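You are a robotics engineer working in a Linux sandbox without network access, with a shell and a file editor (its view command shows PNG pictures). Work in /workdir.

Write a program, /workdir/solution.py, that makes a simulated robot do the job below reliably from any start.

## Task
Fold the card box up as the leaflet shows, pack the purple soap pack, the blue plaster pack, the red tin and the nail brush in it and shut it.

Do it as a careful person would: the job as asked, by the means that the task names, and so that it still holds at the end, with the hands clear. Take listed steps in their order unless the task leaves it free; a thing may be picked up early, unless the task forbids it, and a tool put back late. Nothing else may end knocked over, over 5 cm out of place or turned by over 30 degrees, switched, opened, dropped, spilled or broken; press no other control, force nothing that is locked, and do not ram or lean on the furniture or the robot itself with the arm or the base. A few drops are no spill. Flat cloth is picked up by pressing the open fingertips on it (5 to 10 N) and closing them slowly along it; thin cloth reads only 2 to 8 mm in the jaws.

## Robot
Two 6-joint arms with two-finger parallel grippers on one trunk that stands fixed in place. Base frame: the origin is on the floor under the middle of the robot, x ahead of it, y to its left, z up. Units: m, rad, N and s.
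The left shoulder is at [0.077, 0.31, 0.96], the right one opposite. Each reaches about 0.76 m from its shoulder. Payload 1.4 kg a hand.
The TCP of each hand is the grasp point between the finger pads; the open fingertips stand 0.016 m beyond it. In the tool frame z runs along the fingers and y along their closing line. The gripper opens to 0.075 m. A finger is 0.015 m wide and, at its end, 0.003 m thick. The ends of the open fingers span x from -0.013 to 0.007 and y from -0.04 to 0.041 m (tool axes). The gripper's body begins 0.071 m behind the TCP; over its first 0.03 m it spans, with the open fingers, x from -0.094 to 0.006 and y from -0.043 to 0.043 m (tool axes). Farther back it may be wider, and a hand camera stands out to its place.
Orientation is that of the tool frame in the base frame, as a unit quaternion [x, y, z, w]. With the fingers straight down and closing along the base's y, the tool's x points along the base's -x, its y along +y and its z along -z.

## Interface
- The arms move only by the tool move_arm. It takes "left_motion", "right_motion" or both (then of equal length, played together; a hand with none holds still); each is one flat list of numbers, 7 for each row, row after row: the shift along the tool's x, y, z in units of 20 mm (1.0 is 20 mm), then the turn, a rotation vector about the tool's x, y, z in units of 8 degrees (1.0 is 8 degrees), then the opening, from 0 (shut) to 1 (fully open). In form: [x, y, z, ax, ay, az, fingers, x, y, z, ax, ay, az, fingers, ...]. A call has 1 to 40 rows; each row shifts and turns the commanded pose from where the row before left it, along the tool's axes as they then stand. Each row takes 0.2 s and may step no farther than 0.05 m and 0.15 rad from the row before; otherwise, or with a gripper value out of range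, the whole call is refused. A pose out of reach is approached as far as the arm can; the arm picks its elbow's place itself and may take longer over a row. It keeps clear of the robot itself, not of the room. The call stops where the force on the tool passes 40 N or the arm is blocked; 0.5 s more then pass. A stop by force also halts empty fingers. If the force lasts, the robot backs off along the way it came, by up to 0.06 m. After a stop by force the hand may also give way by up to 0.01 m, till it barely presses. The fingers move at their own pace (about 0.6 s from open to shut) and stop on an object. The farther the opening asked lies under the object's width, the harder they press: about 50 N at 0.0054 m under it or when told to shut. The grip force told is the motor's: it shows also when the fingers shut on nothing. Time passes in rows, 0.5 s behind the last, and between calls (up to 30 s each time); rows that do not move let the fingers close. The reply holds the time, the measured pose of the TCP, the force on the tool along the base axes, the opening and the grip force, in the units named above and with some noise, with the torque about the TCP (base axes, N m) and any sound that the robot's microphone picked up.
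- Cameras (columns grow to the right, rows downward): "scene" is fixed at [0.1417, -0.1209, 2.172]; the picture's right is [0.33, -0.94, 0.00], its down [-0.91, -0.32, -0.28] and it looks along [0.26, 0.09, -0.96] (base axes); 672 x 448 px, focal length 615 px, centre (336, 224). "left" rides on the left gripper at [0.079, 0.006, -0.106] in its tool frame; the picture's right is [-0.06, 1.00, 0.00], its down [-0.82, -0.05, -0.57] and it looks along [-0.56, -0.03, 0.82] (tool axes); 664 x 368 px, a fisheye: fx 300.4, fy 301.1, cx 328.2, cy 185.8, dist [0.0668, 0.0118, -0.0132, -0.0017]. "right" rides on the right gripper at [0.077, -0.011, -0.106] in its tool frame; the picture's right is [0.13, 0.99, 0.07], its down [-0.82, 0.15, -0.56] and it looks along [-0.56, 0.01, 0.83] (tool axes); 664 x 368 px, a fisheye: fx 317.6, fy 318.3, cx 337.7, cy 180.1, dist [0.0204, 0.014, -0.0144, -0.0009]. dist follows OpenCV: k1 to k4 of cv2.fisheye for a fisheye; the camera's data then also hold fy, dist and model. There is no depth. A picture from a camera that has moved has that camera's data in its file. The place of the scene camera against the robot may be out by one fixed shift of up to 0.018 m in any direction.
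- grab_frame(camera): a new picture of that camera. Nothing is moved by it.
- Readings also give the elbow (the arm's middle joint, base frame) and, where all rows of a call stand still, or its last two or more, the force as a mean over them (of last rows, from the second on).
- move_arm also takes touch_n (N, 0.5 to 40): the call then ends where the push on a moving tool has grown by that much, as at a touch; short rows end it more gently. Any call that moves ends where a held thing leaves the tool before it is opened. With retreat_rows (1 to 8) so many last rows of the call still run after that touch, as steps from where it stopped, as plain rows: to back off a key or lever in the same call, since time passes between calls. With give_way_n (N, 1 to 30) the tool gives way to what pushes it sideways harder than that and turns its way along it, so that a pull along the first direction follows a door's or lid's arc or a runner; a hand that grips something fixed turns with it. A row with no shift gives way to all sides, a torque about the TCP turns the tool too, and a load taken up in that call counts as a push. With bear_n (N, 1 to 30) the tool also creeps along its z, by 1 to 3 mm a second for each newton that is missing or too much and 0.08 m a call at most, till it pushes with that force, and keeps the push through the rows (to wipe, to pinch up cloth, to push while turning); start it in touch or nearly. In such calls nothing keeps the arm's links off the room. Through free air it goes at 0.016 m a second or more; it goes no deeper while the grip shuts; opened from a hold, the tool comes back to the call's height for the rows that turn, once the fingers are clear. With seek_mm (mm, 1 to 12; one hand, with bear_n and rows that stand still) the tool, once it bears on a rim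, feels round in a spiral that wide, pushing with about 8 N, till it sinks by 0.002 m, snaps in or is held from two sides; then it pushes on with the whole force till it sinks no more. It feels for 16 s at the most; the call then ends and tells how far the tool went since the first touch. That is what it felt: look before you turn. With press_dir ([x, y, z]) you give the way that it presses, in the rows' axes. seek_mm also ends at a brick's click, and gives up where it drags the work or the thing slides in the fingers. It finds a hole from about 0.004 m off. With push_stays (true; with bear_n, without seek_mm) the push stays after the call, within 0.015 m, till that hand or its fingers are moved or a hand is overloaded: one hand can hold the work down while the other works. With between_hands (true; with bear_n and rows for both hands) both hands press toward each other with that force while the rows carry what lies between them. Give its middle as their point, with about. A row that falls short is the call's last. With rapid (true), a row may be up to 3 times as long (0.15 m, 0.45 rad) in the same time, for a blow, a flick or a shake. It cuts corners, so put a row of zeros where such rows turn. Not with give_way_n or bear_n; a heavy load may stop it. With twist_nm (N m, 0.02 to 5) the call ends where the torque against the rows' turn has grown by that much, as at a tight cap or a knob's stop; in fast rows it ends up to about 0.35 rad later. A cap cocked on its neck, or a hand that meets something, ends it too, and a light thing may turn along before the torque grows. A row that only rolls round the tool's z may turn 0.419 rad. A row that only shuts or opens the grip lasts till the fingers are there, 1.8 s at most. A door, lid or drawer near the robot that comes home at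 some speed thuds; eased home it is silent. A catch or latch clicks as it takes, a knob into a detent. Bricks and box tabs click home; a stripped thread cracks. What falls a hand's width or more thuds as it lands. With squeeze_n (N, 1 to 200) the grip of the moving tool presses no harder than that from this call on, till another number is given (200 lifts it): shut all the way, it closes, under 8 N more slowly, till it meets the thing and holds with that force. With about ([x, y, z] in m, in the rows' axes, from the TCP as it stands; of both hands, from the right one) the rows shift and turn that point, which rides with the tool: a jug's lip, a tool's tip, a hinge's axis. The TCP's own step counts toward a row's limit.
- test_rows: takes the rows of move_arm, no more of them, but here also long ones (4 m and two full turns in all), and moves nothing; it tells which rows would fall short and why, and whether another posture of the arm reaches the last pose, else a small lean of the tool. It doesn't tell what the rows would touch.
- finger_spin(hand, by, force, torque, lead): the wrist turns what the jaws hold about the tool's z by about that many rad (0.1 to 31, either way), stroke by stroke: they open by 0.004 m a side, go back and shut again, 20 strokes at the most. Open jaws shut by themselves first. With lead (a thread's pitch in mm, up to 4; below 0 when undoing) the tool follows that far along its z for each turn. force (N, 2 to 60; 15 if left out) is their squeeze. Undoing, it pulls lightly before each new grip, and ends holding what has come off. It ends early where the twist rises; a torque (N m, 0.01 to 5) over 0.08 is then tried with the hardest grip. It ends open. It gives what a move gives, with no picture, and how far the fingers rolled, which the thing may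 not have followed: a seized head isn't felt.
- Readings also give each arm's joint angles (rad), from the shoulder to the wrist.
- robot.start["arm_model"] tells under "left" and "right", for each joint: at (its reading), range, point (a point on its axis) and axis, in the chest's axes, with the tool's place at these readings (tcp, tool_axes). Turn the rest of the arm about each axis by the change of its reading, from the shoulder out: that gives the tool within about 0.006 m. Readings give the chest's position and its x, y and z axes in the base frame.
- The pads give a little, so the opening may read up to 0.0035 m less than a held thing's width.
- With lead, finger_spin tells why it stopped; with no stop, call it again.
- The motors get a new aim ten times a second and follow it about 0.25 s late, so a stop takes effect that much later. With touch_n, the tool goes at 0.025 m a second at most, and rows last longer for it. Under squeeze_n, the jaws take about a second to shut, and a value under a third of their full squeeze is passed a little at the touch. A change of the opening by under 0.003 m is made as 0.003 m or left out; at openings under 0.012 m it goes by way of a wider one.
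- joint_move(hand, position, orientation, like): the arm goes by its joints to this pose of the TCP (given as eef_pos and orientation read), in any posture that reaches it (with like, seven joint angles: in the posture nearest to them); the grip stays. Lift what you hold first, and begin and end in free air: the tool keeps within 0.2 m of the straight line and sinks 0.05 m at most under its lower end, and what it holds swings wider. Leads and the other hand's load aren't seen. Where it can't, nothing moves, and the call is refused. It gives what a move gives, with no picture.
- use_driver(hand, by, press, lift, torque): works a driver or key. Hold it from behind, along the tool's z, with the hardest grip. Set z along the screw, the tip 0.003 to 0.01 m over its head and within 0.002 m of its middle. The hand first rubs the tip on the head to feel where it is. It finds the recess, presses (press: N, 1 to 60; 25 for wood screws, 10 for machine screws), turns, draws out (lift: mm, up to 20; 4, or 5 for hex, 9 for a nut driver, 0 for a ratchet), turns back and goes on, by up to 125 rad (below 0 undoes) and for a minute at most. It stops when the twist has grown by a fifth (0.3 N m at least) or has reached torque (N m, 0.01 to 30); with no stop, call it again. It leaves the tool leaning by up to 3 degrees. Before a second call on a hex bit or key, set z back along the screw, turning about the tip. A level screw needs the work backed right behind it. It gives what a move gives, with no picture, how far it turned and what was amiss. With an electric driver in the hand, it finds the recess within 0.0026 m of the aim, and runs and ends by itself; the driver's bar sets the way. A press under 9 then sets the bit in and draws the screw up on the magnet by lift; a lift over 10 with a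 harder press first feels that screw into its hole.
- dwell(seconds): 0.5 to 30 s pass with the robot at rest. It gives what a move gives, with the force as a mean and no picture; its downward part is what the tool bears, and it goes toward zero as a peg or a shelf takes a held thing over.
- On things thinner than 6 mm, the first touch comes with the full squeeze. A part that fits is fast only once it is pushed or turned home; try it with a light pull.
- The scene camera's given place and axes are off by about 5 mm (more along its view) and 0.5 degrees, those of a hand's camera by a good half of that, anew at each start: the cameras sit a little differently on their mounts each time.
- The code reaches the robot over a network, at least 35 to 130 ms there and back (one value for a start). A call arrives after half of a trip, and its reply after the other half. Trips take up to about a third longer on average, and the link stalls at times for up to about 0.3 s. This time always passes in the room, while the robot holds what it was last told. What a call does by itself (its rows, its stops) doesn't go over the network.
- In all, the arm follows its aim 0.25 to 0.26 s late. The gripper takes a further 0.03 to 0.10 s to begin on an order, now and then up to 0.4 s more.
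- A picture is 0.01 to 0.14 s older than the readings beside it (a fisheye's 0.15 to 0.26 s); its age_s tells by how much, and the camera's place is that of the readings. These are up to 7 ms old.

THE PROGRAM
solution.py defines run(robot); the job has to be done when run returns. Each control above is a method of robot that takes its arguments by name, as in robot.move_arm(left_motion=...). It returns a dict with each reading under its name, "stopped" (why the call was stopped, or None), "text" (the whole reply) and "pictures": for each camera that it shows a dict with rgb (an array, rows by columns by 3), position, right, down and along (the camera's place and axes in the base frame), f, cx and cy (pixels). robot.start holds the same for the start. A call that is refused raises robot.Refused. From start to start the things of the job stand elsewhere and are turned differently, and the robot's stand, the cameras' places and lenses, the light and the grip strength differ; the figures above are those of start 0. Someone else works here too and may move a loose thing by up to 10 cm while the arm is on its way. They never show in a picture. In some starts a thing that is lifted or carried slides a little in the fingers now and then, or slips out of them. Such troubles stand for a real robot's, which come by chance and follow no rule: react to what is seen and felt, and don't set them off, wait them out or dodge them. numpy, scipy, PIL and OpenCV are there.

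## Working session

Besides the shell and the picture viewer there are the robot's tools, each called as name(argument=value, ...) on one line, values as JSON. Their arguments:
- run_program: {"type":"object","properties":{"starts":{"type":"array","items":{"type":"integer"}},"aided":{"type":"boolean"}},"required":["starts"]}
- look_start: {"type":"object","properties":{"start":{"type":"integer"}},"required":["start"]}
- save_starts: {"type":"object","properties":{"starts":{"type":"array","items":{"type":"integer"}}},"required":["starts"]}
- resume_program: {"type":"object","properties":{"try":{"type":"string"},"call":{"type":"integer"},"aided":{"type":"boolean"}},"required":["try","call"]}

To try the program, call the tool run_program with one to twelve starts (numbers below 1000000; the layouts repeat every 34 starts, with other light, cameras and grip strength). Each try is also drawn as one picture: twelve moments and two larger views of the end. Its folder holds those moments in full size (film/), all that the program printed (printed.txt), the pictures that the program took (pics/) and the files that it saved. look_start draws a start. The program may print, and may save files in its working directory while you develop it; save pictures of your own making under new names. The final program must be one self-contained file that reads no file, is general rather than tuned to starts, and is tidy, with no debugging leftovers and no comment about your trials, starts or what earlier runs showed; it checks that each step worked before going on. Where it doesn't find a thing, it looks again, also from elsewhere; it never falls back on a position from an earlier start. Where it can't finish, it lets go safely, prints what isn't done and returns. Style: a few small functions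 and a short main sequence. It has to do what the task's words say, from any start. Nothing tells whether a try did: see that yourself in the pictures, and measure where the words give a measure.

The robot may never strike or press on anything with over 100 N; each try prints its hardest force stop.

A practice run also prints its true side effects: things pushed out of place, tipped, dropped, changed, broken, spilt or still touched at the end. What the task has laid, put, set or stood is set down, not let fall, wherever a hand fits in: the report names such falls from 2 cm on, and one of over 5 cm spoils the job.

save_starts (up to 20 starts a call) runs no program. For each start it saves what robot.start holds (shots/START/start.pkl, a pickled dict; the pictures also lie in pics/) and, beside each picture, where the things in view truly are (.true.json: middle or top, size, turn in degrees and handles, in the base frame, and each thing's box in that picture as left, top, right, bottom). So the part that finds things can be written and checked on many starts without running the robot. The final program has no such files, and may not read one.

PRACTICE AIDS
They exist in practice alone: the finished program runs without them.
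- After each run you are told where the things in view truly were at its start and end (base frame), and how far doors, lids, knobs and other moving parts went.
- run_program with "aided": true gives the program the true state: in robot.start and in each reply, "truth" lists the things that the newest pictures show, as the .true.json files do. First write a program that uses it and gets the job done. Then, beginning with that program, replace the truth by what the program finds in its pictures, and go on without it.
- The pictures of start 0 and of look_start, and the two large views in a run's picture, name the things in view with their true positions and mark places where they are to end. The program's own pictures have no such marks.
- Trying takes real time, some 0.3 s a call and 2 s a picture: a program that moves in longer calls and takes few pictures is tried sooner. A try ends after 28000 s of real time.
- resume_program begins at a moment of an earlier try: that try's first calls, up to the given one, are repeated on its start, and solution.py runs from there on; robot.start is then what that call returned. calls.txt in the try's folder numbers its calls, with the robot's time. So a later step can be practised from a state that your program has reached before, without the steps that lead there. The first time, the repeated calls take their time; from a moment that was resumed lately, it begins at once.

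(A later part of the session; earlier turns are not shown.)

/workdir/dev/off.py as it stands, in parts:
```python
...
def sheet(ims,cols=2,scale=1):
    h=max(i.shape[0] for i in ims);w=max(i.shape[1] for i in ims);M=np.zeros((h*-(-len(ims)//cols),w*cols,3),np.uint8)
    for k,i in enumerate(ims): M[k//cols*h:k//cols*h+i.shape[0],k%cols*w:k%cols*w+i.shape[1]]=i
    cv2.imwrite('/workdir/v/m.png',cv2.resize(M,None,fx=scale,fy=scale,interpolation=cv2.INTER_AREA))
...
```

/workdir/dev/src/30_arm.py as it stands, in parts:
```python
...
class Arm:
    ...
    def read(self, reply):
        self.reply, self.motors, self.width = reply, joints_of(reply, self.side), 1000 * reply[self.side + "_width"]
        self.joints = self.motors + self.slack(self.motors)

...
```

```bash
cd /workdir; cat dev/src/65_survey.py; cat /tmp/s119.py; cat runs/099_start129/printed.txt | cut -c1-300 | head -30
```

```text
# ---------------------------------------------------------------- getting to know the place

SURE = 60  # edge points of the flat blank that have to agree in a view


def find_flat(bench):
    """Find the flat blank and the table round it, from both hands drawn up and the scene camera."""
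    for lean in (0, 15, 30):
        for arm in bench.arms:
            arm.move(*(step(tip, JAW) for tip in arm.tip(np.linspace(arm.goal, TUCKED - lean * np.eye(6)[3], 16))), pace=45)
        for arm in bench.arms:
            arm.regain()
        bench.wait(0.5)
        views = [bench.snap(owner) for owner in (None, *bench.arms)]
        fits = [align(view, seek_card([view], bench.place, {}, (180, 280, 180), 20)) for view in views]
        best = np.argmax([fit[0] for fit in fits])
        if fits[best][0] > 1.5 * SURE:
            break
    else:
        raise Trouble("the blank isn't in sight")
    fits = [align(view, seek_card([view], level(views[best].pose @ inverse(fits[best][1])), {}, (60, 60, 12), 20)) for view in views]
    good = [(view, pose) for view, (count, pose, _) in zip(views, fits) if count > SURE]
    bench.place = level(np.mean([view.pose @ inverse(pose) for view, pose in good], axis=0))
    for view, pose in good:
        view.pose = bench.place @ pose
    bench.scene, bench.table = views[0].pose, Table([view for view, _ in good], bench.place[2, 3] - HALF)


def level(frame):
    return shift(*frame[:3, 3]) @ turn(Z, atan(frame[1, 0], frame[0, 0]))


def survey_postures(bench, arm, count):
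    """Postures as unlike each other as can be, in all of which the hand's camera sees much of the blank."""
    spots = carry(bench.place, list(product((-120, 0, 120), range(-200, 341, 90), (80, 140, 200))))
    tips = np.concatenate([arm.stance(spots, *s) for s in product((-15, 0, 20, 45), (-45, -20, 0, 20, 45), range(-100, 101, 40))])
    joints, margin = arm.solve(tips)
    joints = joints[(margin > 6) & (joints[:, 0] * SIDE[arm.side] > -66)]
    joints = joints[arm.sees(joints, card_points(bench.frames(place=bench.place))[::3]) > 0.55]
    joints = joints[bench.room(arm, joints, bench.place, avoid=arm.other.balls(arm.other.joints)) > 40]
    chosen = [arm.joints]
    for _ in range(count):
        chosen.append(joints[np.argmax(length((joints[:, None] - chosen) * (1, 1, 1, 1, 1, 0.6)).min(1))])
    route = [chosen.pop(0)]
    while chosen:
        route.append(chosen.pop(np.argmin(length(chosen - route[-1]))))
    return route


def calibrate(bench, arm):
    """Learn the arm's errors from how the flat blank looks in many postures."""
    shots, errors, spread = [], np.zeros(18), np.repeat((3, 3, 20, 1, 4, 0.3), 3)

    def misses(errors):
        arm.correct(errors * spread)
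        gaps = [(weight, inverse(bench.place @ pose) @ arm.camera(view)) for view, pose, weight in shots]
        return np.concatenate([weight @ np.r_[gap[:3, 3], turn_of(gap)] for weight, gap in gaps] + [errors])

    for joints in survey_postures(bench, arm, 12):
        bench.travel(arm, arm.tip(joints), JAW)
        bench.wait(0.5)
        view = bench.snap(arm)
        starts = bench.place, seek_card([view], bench.place, {}, (60, 60, 12), 20)
        count, pose, doubt = max((align(view, start) for start in starts), key=lambda fit: fit[0])
        if count > SURE:
            shots.append((view, pose, np.linalg.cholesky(inverse(doubt + np.diag(np.repeat((0.5, 0.1), 3) ** 2))).T))
            errors = least_squares(misses, errors, loss="soft_l1", max_nfev=12).x
            arm.correct(errors * spread)
    bench.park(arm)
    return len(shots) > 8 and np.percentile(abs(misses(errors)), 90) < 4


def survey(bench):
    """Find the blank and calibrate both arms on it; start again if it is moved meanwhile."""
    for _ in range(3):
        find_flat(bench)
        with suppress(Trouble, bench.robot.Refused):
            bench.park()
            if all(calibrate(bench, arm) for arm in bench.arms):
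                if agreement([bench.snap(owner) for owner in (None, *bench.arms)], bench.place, {}) > 2.5 * SURE:
                    return
        bench.withdraw()
    raise Trouble("the hands' cameras don't agree on the blank")


def find_items(bench, items):
    """Look for these items from above, from more places if that doesn't show them all."""
    points = ground((500, 0, bench.table.edge[2, 3] + TALL / 2), (350, 750), 4)
    free = card_distance(points, bench.frames(place=bench.place)) > 10
    free &= (bench.table.distance(points) > 10) & (carry(inverse(bench.table.edge), points)[..., 0] > 0)
    views = [bench.snap(None)]
    for bearings, lean in (((-25, 15), 0), ((-10, 25), 25), ((-45, 0), 15)):
        for arm in bench.arms:
            for bearing in bearings:
                bench.travel(arm, arm.tip(TUCKED + (bearing * SIDE[arm.side], 0, 0, -lean, 0, 0)), JAW)
                bench.wait(0.5)
                views.append(bench.snap(arm))
            bench.park(arm)
        bench.table.find_ends(views)
        items = [item for item in items if not (item.seek(views, points, free) and item.measure(views, stacked(bench.place, bench.angles)))]
        items = [item for item in items if not (bench.latched and item.seek_in_box(views[0], bench.place))]
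        if not items:
            return
    for item in items:
        item.place = None
    raise Trouble(f"the {items[0].name} isn't in sight")
exec(open('/workdir/dev/off.py').read())
L=replay('/workdir/runs/095_start119');r=Replay(L);b=Bench(r)
_al=align
def align(v,p):
    o=_al(v,p);print('%.0f'%o[0],end=' ');return o
_c=calibrate
def calibrate(b,a):
    print('\ncal',a.side,r.k);o=_c(b,a);print('->',o,a.zero,r.k);return o
_ag=agreement
def agreement(*a,**k):
    o=_ag(*a,**k);print('agree',o,r.k);return o
_p=np.percentile
def P(x,q):
    o=_p(x,q)
    if q==90: print('p90',o)
    return o
np.percentile=P
try: survey(b)
except Exception as e: print(repr(e))
print(b.place)
  find_flat #1 box=389,79/159 soap=460,356,745/124 plas=342,-326,744/-70 tin=376,419,744/-141 nail=581,-341,746/-64 |l -102,359,262 e1,-1,0 F0,0,0 w75.0
The box is not folded, packed or shut: the hands' cameras don't agree on the blank
END t294 #150 box=389,79/159
                                                                                                                                                                                                                                                                                                            
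```

```bash
cd /workdir; cat dev/off.py; cat dev/src/45_items.py dev/src/47_table.py
```

```text
"""offline helpers: loads src + pictures"""
import glob,json,pickle,sys,time,os
for f in sorted(glob.glob('/workdir/dev/src/[1-7]*.py')): exec(compile(open(f).read(),f,'exec'))
np.set_printoptions(suppress=True,precision=1,linewidth=220)
def pic(f):
    d=json.load(open(f[:-4]+'.json'));d=d.get('camera',d) if isinstance(d.get('camera'),dict) else d
    d={k:np.array(v) if isinstance(v,list) else v for k,v in d.items()};d['rgb']=cv2.imread(f)[...,::-1].copy();return d
def shot(n):
    s=pickle.load(open(f'/workdir/shots/{n}/start.pkl','rb'))
    return s,{t['name']:t for f in glob.glob(f'/workdir/shots/{n}/pics/*.true.json') for t in json.load(open(f))['things']}
def yaw(p): return atan(p[1,0],p[0,0])
def wrap(a): return (a+180)%360-180
def draw(view,pose,frames,reach=3,k=2):
    im=cv2.resize(view.lens['rgb'][...,::-1],None,fx=k,fy=k,interpolation=cv2.INTER_CUBIC);d=view.match(pose,frames,reach)[1].dev
    for m,n,o,t,i in zip(d['middle'],d['normal'],d['offset'],d['trust'],d['inner']):
        P=lambda u:tuple(int(v) for v in np.clip((u+.5)*k,-9999,9999))
        if t>0: cv2.line(im,P(m),P(m+n*o),(255,255,255),1)
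        cv2.circle(im,P(m),1,((255,0,0) if i else (0,0,255)) if t>0 else ((255,255,0) if i else (0,0,0)),-1)
    return im
def sheet(ims,cols=2,scale=1):
    h=max(i.shape[0] for i in ims);w=max(i.shape[1] for i in ims);M=np.zeros((h*-(-len(ims)//cols),w*cols,3),np.uint8)
    for k,i in enumerate(ims): M[k//cols*h:k//cols*h+i.shape[0],k%cols*w:k%cols*w+i.shape[1]]=i
    cv2.imwrite('/workdir/v/m.png',cv2.resize(M,None,fx=scale,fy=scale,interpolation=cv2.INTER_AREA))
def replay(d):
    """the calls of a run, with their pictures"""
    L=pickle.load(open(d+'/log.pkl','rb'));F=sorted(glob.glob(d+'/pics/*.png'),key=lambda f:int(os.path.basename(f).split('_')[0]))
    S=[f for f in F if '/000_' in f];F=[f for f in F if f not in S]
    for f in S*('scene' in L[0]['r']['pictures'] and 'left' in L[0]['r']['pictures']): L[0]['r']['pictures'][f[:-4].split('_')[-1]]['rgb']=cv2.imread(f)[...,::-1].copy()
    for l,f in zip([l for l in L if l['name']=='grab_frame'][::-1],F[::-1]): l['r']['pictures'][l['kw']['camera']]['rgb']=cv2.imread(f)[...,::-1].copy();l['file']=f
    return L
def bench_of(n):
    from types import SimpleNamespace as NS
    s,T=shot(n);b=Bench(NS(start=s));t=T['card box'];b.place=shift(*1000*np.array(t['centre']))@turn(Z,t['yaw'])
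    b.table=Table.__new__(Table);b.table.leaflet,b.table.edge=pickle.load(open(f'/workdir/shots/{n}/table.pkl','rb'))
    for it,nm in zip(b.items,('purple soap pack','blue plaster pack','red tin','nail brush')):
        t=T.get(nm)
        if t: it.place,it.size=shift(*1000*np.array(t['centre'][:2]),1000*t['foot_top_z'][0])@turn(Z,t['yaw']),1000*np.array(t['size'][:2])
    if n==1: b.table.edge=shift(255,0,b.table.edge[2,3])@turn(Z,-9)
    b.table.ends=pickle.load(open(f'/workdir/shots/{n}/ends.pkl','rb'))
    return b
class Replay:
    class Refused(Exception): pass
    def __init__(s,L,k=0): s.L,s.k,s.start=L,k,L[k]['r']
    def __getattr__(s,n):
        def f(**kw):
            s.k+=1;assert s.L[s.k]['name']==n,(s.k,n);return s.L[s.k]['r']
        return f
def restored(d,call,L=None):
    L=L or replay(d);SN=pickle.load(open(d+'/state.pkl','rb'))[0];S=pickle.loads(SN[call]);k=call-(min(SN) if 'RESUMED' in open(d+'/printed.txt').read(200) else 0)
    r=Replay(L,k);r.start=next(l['r'] for l in L[k::-1] if 'left_width' in l['r']);b=Bench(r);b.place,b.angles,b.scene=S['place'],S['angles'],S['scene'];b.table=Table.__new__(Table);vars(b.table).update(S['table']);vars(b).update(S['extra'])
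    for o,x in zip(b.items+b.arms,S['items']+S['arms']): vars(o).update(x)
    return b,S
def looks(d):
    d=glob.glob(f'/workdir/runs/{d}*')[0] if d[0]!='/' else d;L=replay(d);out=pickle.load(open(d+'/state.pkl','rb'))[1];S=pickle.loads(next(iter(pickle.load(open(d+'/state.pkl','rb'))[0].values()))) if out else 0
    for l in out:
        l['pics']=[x['r']['pictures'][x['kw']['camera']] for x in L[l['call']-2:l['call']+1]];l['run']=d.split('/')[-1];l['z']=S['table']['edge'][2,3]+HALF
    return out
def views_of(l):
    V=[View(p) for p in l['pics']]
    for v,p in zip(V,l['poses']): v.pose=p
    return V


# ---------------------------------------------------------------- the things to pack

TALL = 22
KINDS = {  # usual length and width, and a test of how much greener, warmer and brighter than the table a spot is
    "soap pack": ((73, 47), lambda green, warm, bright: (green < -0.72) & (warm > -0.55) & (warm < 0.1 - 0.35 * green) & (bright < 0)),
    "plaster pack": ((74, 47), lambda green, warm, bright: (warm < -0.6) & (green > 0.8 * warm)),
    "tin": ((51, 51), lambda green, warm, bright: (green < -0.75) & (warm > 0.1 - 0.45 * green)),
    "nail brush": ((82, 32), lambda green, warm, bright: (warm - green > 0.3) & (warm > 0.02) & (green > -0.7) & (bright + warm > -0.1)),
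}
COMPASS = np.array([cos(np.arange(360)), sin(np.arange(360))])


def ground(middle, across, pitch):
    """A level mesh of points."""
    x, y = np.meshgrid(*(np.arange(-half, half + 1, pitch) for half in across), indexing="ij")
    return np.dstack([x, y, 0 * x]) + middle


def table_colour(view, height):
    spots = view.at(view.pixels(ground((500, 0, height), (250, 450), 10))).reshape(-1, 4)
    spots = spots[spots[:, BRIGHT] > 4]
    return np.median(spots[spots[:, RED] <= 0.6 * np.percentile(spots[:, RED], 3)], axis=0) if len(spots) else np.nan


def tints(view, points):
    """How much greener, warmer and brighter than the table these points look."""
    return np.moveaxis(view.at(view.pixels(points)) - table_colour(view, points[0, 0, 2]), -1, 0)[:3]


class Item:
    """A thing to pack: its place (the middle of its foot, x along it) and its size."""

    def __init__(self, name):
        self.name, self.place, self.packed = name, None, False
        self.size, self.test = np.array(KINDS[name][0]), KINDS[name][1]

    def seek(self, views, points, free):
        """Find it among the free ones of these points, which are at half its height: as a spot of its colour amid the table's."""
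        own, table = np.zeros((2, *free.shape))
        for view in views:
            green, warm, bright = tints(view, points)
            own += cv2.morphologyEx(np.uint8(self.test(green, warm, bright)), cv2.MORPH_CLOSE, np.ones((5, 5)))
            table += np.hypot(green, warm) < 0.16
        share = (own - table) * free / (own + table + 1)
        score = gaussian_filter(share, 3.5) - 0.5 * gaussian_filter(share, 10)
        score *= gaussian_filter(1.0 * (table > own), 12) > 0.3
        self.place = shift(*points.reshape(-1, 3)[np.argmax(score)] - TALL / 2 * Z)
        return score.max() > 0.15

    def measure(self, views, frames):
        """Take its outline from the nearest view that shows it whole. The card's frames tell what isn't the brush."""
        points = ground(self.place[:3, 3], (120, 120), 1)
        for view in sorted(views, key=lambda view: length(view.pose[:3, 3] - self.place[:3, 3]) / view.lens["f"]):
            eye, mask = view.pose[:3, 3], self.test(*tints(view, points))
            mask[mask] = np.isinf(first_hit(eye, points[mask], frames, 2)).all(0)
            mask = cv2.morphologyEx(cv2.morphologyEx(np.uint8(mask), cv2.MORPH_CLOSE, np.ones((5, 5))), cv2.MORPH_OPEN, np.ones((4, 4)))
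            labels = cv2.connectedComponents(mask)[1]
            counts = np.bincount(labels[95:145, 95:145].ravel())[1:]
            if not counts.any():
                continue
            support = ((points[labels == 1 + np.argmax(counts)] - eye)[:, :2] @ COMPASS).max(0)
            low = 12 if self.name == "tin" else 0  # only its lid is red
            support = 2 + np.minimum(*(support * (1 - z / (eye[2] - self.place[2, 3])) for z in (low, TALL - 1)))
            width = support + np.roll(support, 180)
            yaw = np.argmin(width + 1.2 * np.roll(width, -90))
            size = np.array([width[yaw], width[yaw - 90]])
            if (abs(size - KINDS[self.name][0]) < (12, 9)).all():
                self.place, self.size = shift(*eye[:2] + COMPASS @ support / 180, self.place[2, 3]) @ turn(Z, yaw), size
                return True
        return False

    def seek_in_box(self, view, place):
        """Whether it lies in the box at this place; there, the brush shows by its bright bristles."""
        points = carry(place, ground(TALL / 2 * Z, (90, 74), 2))
        green, warm, bright = tints(view, points)
        pale = (bright > np.median(bright) + 0.4) & (warm < np.median(warm) - 0.15) & (warm > 0.1)
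        own = pale if self.name == "nail brush" else self.test(green, warm, bright)
        core = cv2.erode(cv2.dilate(np.uint8(own), np.ones((5, 5))), np.ones((15, 15)), borderValue=0) > 0
        if core.any():
            self.place, self.packed = shift(*points[core].mean(0) - TALL / 2 * Z), True
        return self.packed

    @property
    def wide(self):
        """How far the jaws open to go over it."""
        return min(self.size[1] + 34, JAW)

    def top(self):
        return carry(self.place, [(*self.size * share, TALL) for share in product((-0.5, 0, 0.5), repeat=2)])

    def distance(self, points):
        local, corner = carry(inverse(self.place), points), np.r_[self.size, 2 * TALL] / 2
        return length(local - np.clip(local, -corner, corner))


# ---------------------------------------------------------------- the table

SHEET = turn(Y, -63)  # the leaflet's face from its foot: x up the page, y across it
PAGE = np.array([[0, -210, -60], [297, 210, 0]])
WIDTH = 1270  # of the table's top, short of its rims


class Table:
    """The table's front edge, its ends along that, and the leaflet that stands on it."""

    def __init__(self, views, height):
        def border(inset):
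            up, across = np.linspace(inset, 297 - inset, 12), np.linspace(inset - 210, 210 - inset, 16)
            return carry(SHEET, [(x, y, 0) for x, y in [*product(up, across[[0, -1]]), *product(up[[0, -1]], across)]])

        def brink(view, inside, change):
            alike = length((inside - table_colour(view, height))[..., :2]) < 0.2
            return alike * np.minimum(change[..., GREEN], 0.2 + change[..., BRIGHT]) / 0.2

        self.leaflet = search([(view, border(7), border(-10)) for view in views], shift(700, 0, height), (220, 300, 48), (12, 12, 4),
                              lambda view, inside, d: np.minimum(-d[..., GREEN], 0.2 + d[..., BRIGHT]) / 0.2)
        line = np.linspace(-550 * Y, 450 * Y, 80)
        self.edge = search([(view, line + 8 * X, line - 16 * X) for view in views], shift(270, 0, height), (150, 0, 20), (10, 1, 2), brink)
        self.find_ends(views)

    def find_ends(self, views):
        """How far the table goes to the left and right: to where its green stops."""
        points = carry(self.edge, ground((200, 0, 0), (180, 900), 10))
        off = np.array([np.hypot(*tints(view, points)[:2]) for view in views])
        stops = []
        for outward in (off[..., 90:], off[..., 90::-1]):
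            green = outward[..., :-2] < 0.16
            stops.append(gaussian_filter((green & (outward[..., 2:] > outward[..., :-2] + 0.07)).sum((0, 1)) / (green.sum((0, 1)) + 10), 1))
        left = max(range(400, 861, 10), key=lambda y: stops[0][y // 10] + stops[1][(WIDTH - y) // 10])
        self.ends = left, WIDTH - left

    def margin(self, points):
        """How far these points are within the table's rim."""
        x, y, _ = np.moveaxis(carry(inverse(self.edge), points), -1, 0)
        return np.min([x, self.ends[0] - y, self.ends[1] + y], axis=0)

    def takes(self, card, places):
        """Whether the blank, with these points, can be slid through these places: well on the table, clear of leaflet and robot."""
        gaps = self.distance(carry(places, card)).min(-1)
        clear = gaps[-1] > 25 and gaps.min() > min(gaps[0] - 2, 15) and carry(places[-1], card)[:, 0].min() > PLATE[0] - 10
        return clear and self.margin(carry(places[-1], [0 * Y, 80 * Y])).min() > 45

    def distance(self, points):
        """How far these points are from the leaflet."""
        local = carry(inverse(self.leaflet @ SHEET), points)
        return length(local - np.clip(local, *PAGE))
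```

```bash
cd /workdir/dev; sed -e 's/095_start119/099_start129/' /tmp/s119.py > /tmp/s129.py; time ./py /tmp/s129.py
```

```text
86 49 128 86 102 128 
cal left 10
107 107 50 50 46 46 62 60 46 39 52 52 99 99 79 79 46 46 95 95 89 89 87 87 85 85 -> False [ 0.2 -0.5 -0.2 -0.1 -1.4  0.6] 50
88 103 130 89 103 130 
cal left 60
106 106 47 45 49 49 70 70 52 52 52 52 105 105 79 79 45 45 95 95 87 87 88 88 88 88 -> False [ 0.1 -0.4  0.1 -0.4 -1.4  0.5] 100
88 102 130 88 102 130 
cal left 110
106 106 46 43 49 49 68 68 52 52 54 54 106 106 79 79 44 44 95 95 87 87 87 87 88 88 -> False [ 0.  -0.4  0.1 -0.4 -1.4  0.6] 150
Trouble("the hands' cameras don't agree on the blank")
[[ -0.9  -0.4   0.  387.9]
 [  0.4  -0.9   0.   79.5]
 [  0.    0.    1.  739.1]
 [  0.    0.    0.    1. ]]
real	0m12.555s
user	0m12.320s
sys	0m0.144s
```

```bash
cd /workdir; cut -c1-260 runs/099_start130/printed.txt | head -30; ls runs/099_start130 runs/099_start130/pics | head -70
```

```text
  find_flat #1 box=412,-90/-4 soap=359,285,751/-89 plas=523,372,751/98 tin=590,-441,751/118 nail=236,-354,752/-95 |l -103,357,262 e1,-3,-1 F0,1,0 w74.9
SURVEY #94  421,-96/-5 edge 222,0/-5 leaflet 675,-3/-1
STAGE 2 raise_side s+ t174 #94 box=412,-90/-4
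fold ('side', 1): the nail brush isn't in sight
 look #141  moved -1,1/0 z749.2 err 0,0/0.0  1s
STAGE 2 raise_side s+ t259 #141 box=412,-90/-4
fold ('side', 1): the nail brush isn't in sight
 look #188  moved 0,0/0 z749.2 err 0,0/0.0  1s
STAGE 2 raise_side s+ t345 #188 box=412,-90/-4
fold ('side', 1): the nail brush isn't in sight
 look #235  moved 0,0/-0 z749.1 err 0,0/0.0  1s
STAGE 2 raise_side s+ t432 #235 box=412,-90/-4
fold ('side', 1): the nail brush isn't in sight
 look #282  moved 0,0/-0 z749.1 err 0,0/-0.0  1s
STAGE 2 raise_side s+ t518 #282 box=412,-90/-4
fold ('side', 1): the nail brush isn't in sight
 look #329  moved 0,0/0 z749.2 err 0,0/0.0  1s
STAGE 2 raise_side s+ t604 #329 box=412,-90/-4
fold ('side', 1): the nail brush isn't in sight
 look #376  moved 0,0/-0 z749.2 err 0,0/-0.0  1s
STAGE 2 raise_side s+ t690 #376 box=412,-90/-4
fold ('side', 1): the nail brush isn't in sight
 look #423  moved 0,0/-0 z749.3 err 0,0/-0.0  1s
STAGE 2 raise_side s+ t776 #423 box=412,-90/-4
The box is not folded, packed or shut: could not fold ('side', 1)
END t776 #423 box=412,-90/-4
                                                                                                                                                                                                                                                                    
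runs/099_start130:
calls.txt
film
film.png
log.pkl
pics
printed.txt
solution.py
state.pkl

runs/099_start130/pics:
000_left.json
000_left.png
000_right.json
000_right.png
000_scene.json
000_scene.png
007_scene.json
007_scene.png
008_left.json
008_left.png
009_right.json
009_right.png
016_left.json
016_left.png
020_left.json
020_left.png
024_left.json
024_left.png
028_left.json
028_left.png
031_left.json
031_left.png
035_left.json
035_left.png
039_left.json
039_left.png
043_left.json
043_left.png
047_left.json
047_left.png
051_left.json
051_left.png
055_left.json
055_left.png
058_left.json
058_left.png
062_left.json
062_left.png
067_right.json
067_right.png
071_right.json
071_right.png
075_right.json
075_right.png
078_right.json
078_right.png
082_right.json
082_right.png
086_right.json
086_right.png
089_right.json
089_right.png
093_right.json
093_right.png
096_right.json
096_right.png
100_right.json
100_right.png
105_right.json
```

```bash
cd /workdir/dev; cat src/40_sight.py; cat > /tmp/v.py <<'E'
exec(open('/workdir/dev/off.py').read())
F=sorted(glob.glob('/workdir/runs/099_start129/pics/*.png'))
print([os.path.basename(f) for f in F[:20]])
sheet([cv2.imread(f) for f in F[3:18]],3,0.8)
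E
./py /tmp/v.py
```

```text
# ---------------------------------------------------------------- pictures

GREEN, WARM, BRIGHT, RED = range(4)  # the layers of a view


def edge_marks(gap=8):
    """Points along all panels' outlines, with the panel's number and the direction that leads off it."""
    marks = []
    for number, outline in enumerate(OUTLINE.values()):
        for a, b in zip(outline, np.roll(outline, 1, axis=0)):
            out, count = unit(np.cross(b - a, Z)), int(length(b - a) / gap)
            out *= np.sign(out @ (a - outline.mean(0)))
            marks += [(number, a + (b - a) * (k + 0.5) / count, out) for k in range(count)]
    return map(np.array, zip(*marks))


MARK_PANEL, MARK_POINT, MARK_OUT = edge_marks()
SLABS = np.array([(outline.min(0) - HALF * Z, outline.max(0) + HALF * Z) for outline in OUTLINE.values()])


def each(frames, points, weight=1):
    """Every point (weight 1) or direction (weight 0) carried by its own frame."""
    return np.einsum("nij,nj->ni", frames[:, :3, :3], points) + weight * frames[:, :3, 3]


def first_hit(eye, points, frames, margin=0):
    """How far the rays from the eye through these points go till they meet each panel."""
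    back = inverse(frames)
    start, rays = carry(back, eye)[:, None], unit(points - eye) @ np.swapaxes(back[:, :3, :3], 1, 2) + 1e-9
    low, high = (SLABS[:, :1] - margin - start) / rays, (SLABS[:, 1:] + margin - start) / rays
    enter, leave = np.minimum(low, high).max(-1), np.maximum(low, high).min(-1)
    return np.where((enter < leave) & (enter > 0), enter, np.inf)


class View:
    """A picture, as colour ratios that don't depend on the light, and the pose of its camera."""

    def __init__(self, picture):
        self.lens, self.pose = picture, np.eye(4)
        self.pose[:3] = np.c_[picture["right"], picture["down"], picture["along"], 1000 * np.array(picture["position"])]
        rgb = cv2.GaussianBlur(picture["rgb"].astype(np.float32), (0, 0), 0.7)
        r, g, b = np.moveaxis(np.log(rgb + 8), -1, 0)
        self.layers = np.dstack([2 * g - r - b, r - b, g, rgb[..., 0] - rgb[..., 1]])

    def pixels(self, points, pose=None):
        x, y, z = np.moveaxis(carry(inverse(self.pose if pose is None else pose), points), -1, 0)
        lens, scale = self.lens, 1 / np.maximum(z, 1)
        if "dist" in lens:
            off = np.hypot(x, y) + 1e-9
            angle = np.minimum(np.arctan2(off, z), 1.4)
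            scale = angle * np.polyval([*lens["dist"][::-1], 1], angle**2) / off
        return np.stack([lens["cx"] + lens["f"] * scale * x, lens["cy"] + lens.get("fy", lens["f"]) * scale * y], axis=-1) - 0.5

    def at(self, pixels):
        """The layers at these pixels (a table of them); not a number outside the picture."""
        if not pixels.size:
            return np.empty((*pixels.shape[:2], 4))
        return cv2.remap(self.layers, pixels.astype(np.float32), None, cv2.INTER_LINEAR, borderValue=(np.nan,) * 4)

    def edges(self, pose, frames):
        """The card's edges in sight: panel, point on it, point in the room, the way off the edge, and whether card lies behind."""
        frame, eye = frames[MARK_PANEL], pose[:3, 3]
        out, ray = each(frame, MARK_OUT, 0), each(frame, MARK_POINT) - eye
        across = unit(np.cross(np.cross(out, frame[:, :3, 2]), ray))
        across *= np.sign((across * out).sum(-1))[:, None]
        local = MARK_POINT + np.where((across * frame[:, :3, 2]).sum(-1) > 0, HALF, frame[:, 2, 2] - HALF)[:, None] * Z
        points = each(frame, local)
        hits = first_hit(eye, points + across * (1 + 2 * length(ray) / self.lens["f"])[:, None], frames)
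        hits[MARK_PANEL, np.arange(len(points))] = np.inf
        behind, inner = frames[hits.argmin(0)], np.isfinite(hits.min(0))
        apart = abs(((points - behind[:, :3, 3]) * behind[:, :3, 2]).sum(-1)) > 8
        seen = ~inner | apart & (hits.min(0) > length(ray))
        return MARK_PANEL[seen], local[seen], points[seen], across[seen], inner[seen]

    def match(self, pose, frames, reach):
        """Seek each edge within reach (mm). Gives how well they agree, and a function that tells the misses (pixels) of another state."""
        panel, local, points, across, inner = self.edges(pose, frames)
        middle = self.pixels(points, pose)
        normal = self.pixels(points + across, pose) - middle
        pitch, normal = np.maximum(length(normal) * reach / 10, 0.8), unit(normal)
        line = self.at(middle[:, None] + (pitch[:, None] * np.arange(-13, 14))[..., None] * normal[:, None])
        change = np.nan_to_num(line[:, 6:] - line[:, :-6])
        to_table = np.minimum(change[..., GREEN] / 0.15, -change[..., WARM] / 0.25)
        on_card = (np.minimum(line[:, 6:], line[:, :-6])[..., RED] > 6) & (abs(change[..., WARM]) < 0.3)
        strength = np.where(inner[:, None], abs(change[..., BRIGHT]) / 0.2 * on_card, to_table)
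        slope = np.nan_to_num(np.where(inner[:, None], np.diff(line[..., BRIGHT]), np.minimum(np.diff(line[..., RED]), 0))) ** 2
        spot = np.argmax(np.minimum(strength, 2) * (1 - np.linspace(-0.7, 0.7, 21) ** 2), axis=1)[:, None]
        near = spot + np.arange(6)
        weights = np.take_along_axis(slope, near, 1) + 1e-9
        offset = pitch * (np.average(near, 1, weights) - 12.5)
        trust = np.clip(2 * np.take_along_axis(strength, spot, 1)[:, 0] - 0.8, 0, 1)
        inside, outside = line[:, 7], line[:, 19]
        amiss = np.maximum(inside[:, RED] < -5, np.where(inner, 0.3, 0.8) * (outside[:, RED] > 6) * (outside[:, WARM] > 0.5))
        agreement = (1 + amiss) * trust * np.exp(-(offset / (2.5 * pitch)) ** 2) - amiss
        use, weight = trust > 0, trust * np.where(inner, 0.4, 1)

        def misses(pose, frames):
            moved = self.pixels(each(frames[panel[use]], local[use]), pose) - middle[use]
            miss = (moved * normal[use]).sum(-1) - offset[use]
            return weight[use] * miss / np.hypot(1.5 * pitch[use], miss)

        misses.dev = dict(panel=panel, local=local, middle=middle, normal=normal, offset=offset, trust=trust, inner=inner, points=points)
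        return agreement, misses


def stacked(place, angles):
    return np.array(list(panel_frames(place, angles).values()))


def agreement(views, place, angles, reach=4):
    frames = stacked(place, angles)
    return sum(view.match(view.pose, frames, reach)[0].sum() for view in views)


def adjust(views, model, spread, reaches):
    """The values (expected within spread) for which model(values), camera poses and panel frames, best fits the views; their covariance."""
    values = np.zeros(len(spread))
    for reach in reaches:
        poses, frames = model(values * spread)
        matches = [view.match(pose, frames, reach)[1] for view, pose in zip(views, poses)]

        def misses(values):
            poses, frames = model(values * spread)
            return np.concatenate([2 * match(pose, frames) for match, pose in zip(matches, poses)] + [values])

        fit = least_squares(misses, values, max_nfev=5)
        values = fit.x
    return values * spread, inverse(fit.jac.T @ fit.jac) * np.outer(spread, spread)


def search(probes, place, spans, steps, contrast):
    """The place, within spans of x, y and turn from this one, where the probes (a view, points inside, points outside) show most contrast."""

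    def score(places):
        seen = [[view] + [view.at(view.pixels(carry(places, points))) for points in pair] for view, *pair in probes if len(pair[0])]
        return sum(np.clip(np.nan_to_num(contrast(view, a, a - b)), -0.3, 1).mean(-1) for view, a, b in seen) + np.zeros(len(places))

    spans, steps = np.array(spans, float), np.array(steps, float)
    for _ in range(3):
        dx, dy, yaw = np.array(list(product(*(np.arange(-span, span + 1e-3, gap) for span, gap in zip(spans, steps))))).T
        places = shift(dx, dy) @ place @ turn(Z, yaw)
        scores = np.concatenate([score(part) for part in np.array_split(places, len(places) // 1000 + 1)])
        place, spans, steps = places[np.argmax(scores)], np.minimum(spans, 1.5 * steps), steps / 2
    return place


def seek_card(views, place, angles, spans, gap):
    """A rough search for the blank, folded by these angles."""
    probes = []
    for view in views:
        *_, points, across, inner = view.edges(inverse(place) @ view.pose, stacked(np.eye(4), angles))
        probes.append((view, *((points + way * gap * across)[~inner][::3] for way in (-0.7, 0.7))))
    return search(probes, place, spans, (gap, gap, 0.3 * gap), lambda view, inside, d: np.minimum(-d[..., GREEN] / 0.15, d[..., WARM] / 0.25))


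def align(view, place):
    """From one view of the flat blank near this place: how many edge points agree, the camera's pose against the blank, its covariance."""
    pose, flat = inverse(place) @ view.pose, stacked(np.eye(4), {})
    values, doubt = adjust([view], lambda v: ([pose @ nudge(v[:3], v[3:])], flat), np.repeat((20.0, 4), 3), (30, 16, 8, 4, 2))
    pose = pose @ nudge(values[:3], values[3:])
    return view.match(pose, flat, 2)[0].sum(), pose, doubt


def refine(views, place, angles, doubts):
    """Fit the place and the angles in doubt to the views, of which all but the first may be a little off. Gives the agreement, too."""
    loose = [name for name in doubts if abs(angles[name]) > 2]

    def state(v):
        return shift(*v[:3]) @ place @ turn(Z, v[3]), angles | {name: angles[name] + more for name, more in zip(loose, v[4:])}

    def model(v):
        return [view.pose @ nudge(*off) for view, off in zip(views, v[4 + len(loose):].reshape(-1, 2, 3))], stacked(*state(v))

    slips = [(0.3, 0.15)] + [(1.5, 0.15)] * (len(views) - 1)
    values, _ = adjust(views, model, np.r_[8, 8, 1, 3, [doubts[name] for name in loose], np.repeat(slips, 3)], (12, 6, 3))
    poses, frames = model(values)
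    return sum(view.match(pose, frames, 3)[0].sum() for view, pose in zip(views, poses)), *state(values)


def trimmed(view, place, angles):
    """The blank's place as this view alone has it, if that fits much better: far out, an arm is off by more than its calibration tells."""
    off = adjust([view], lambda v: ([view.pose], stacked(shift(*v) @ place, angles)), np.array([6, 6, 1.5]), (24, 24, 12, 6, 3))[0]
    return max(place, shift(*off) @ place, key=lambda at: agreement([view], at, angles) + 20 * (at is place))


def guesses(name):
    """States to try when this crease is in doubt."""
    if name == "lid":
        return [{"back": back, "lid": lid} for back, lid in product(range(20, 91, 7), range(0, 92, 7))]
    if name == "inner":
        return [{"front": front, "rim": 50, "inner": inner} for front, inner in product(range(30, 87, 7), range(0, 71, 7))]
    return [{name: angle} for angle in range(0, 117, 4)]


def track(views, place, angles, changed, fixed):
    """The blank's place and angles, from where they are expected or, if it fits better, from wherever the blank has got to."""
    doubts, fits = {name: 4 if name in changed else 1.5 for name in HINGE if name not in fixed}, []
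    for state in [angles, angles | {"tilt": 1 - angles["tilt"]}] if 15 < angles["back"] < 60 else [angles]:
        for start in (place, seek_card(views, place, state, (132, 132, 54), 12)):
            if fits and length(stacked(start, state)[:, :3, 3] - stacked(*fits[-1][1:])[:, :3, 3]).max() < 10:
                break
            fit = refine(views, start, state, doubts)
            for name in filter(doubts.get, changed):
                _, at, now = fit
                best = max([{}, *guesses(name)], key=lambda guess: agreement(views, at, now | guess) - 5 * bool(guess))
                if best:
                    fit = max(fit, refine(views, at, now | best, doubts), key=lambda other: other[0] + 6 * (other is fit))
            fits.append(fit)
    return max(fits, key=lambda fit: fit[0] + 10 * (fit is fits[0]))[1:]
['000_left.png', '000_right.png', '000_scene.png', '007_scene.png', '008_left.png', '009_right.png', '016_left.png', '020_left.png', '024_left.png', '028_left.png', '032_left.png', '035_left.png', '040_left.png', '044_left.png', '048_left.png', '052_left.png', '055_left.png', '059_left.png', '063_left.png', '072_scene.png']
```

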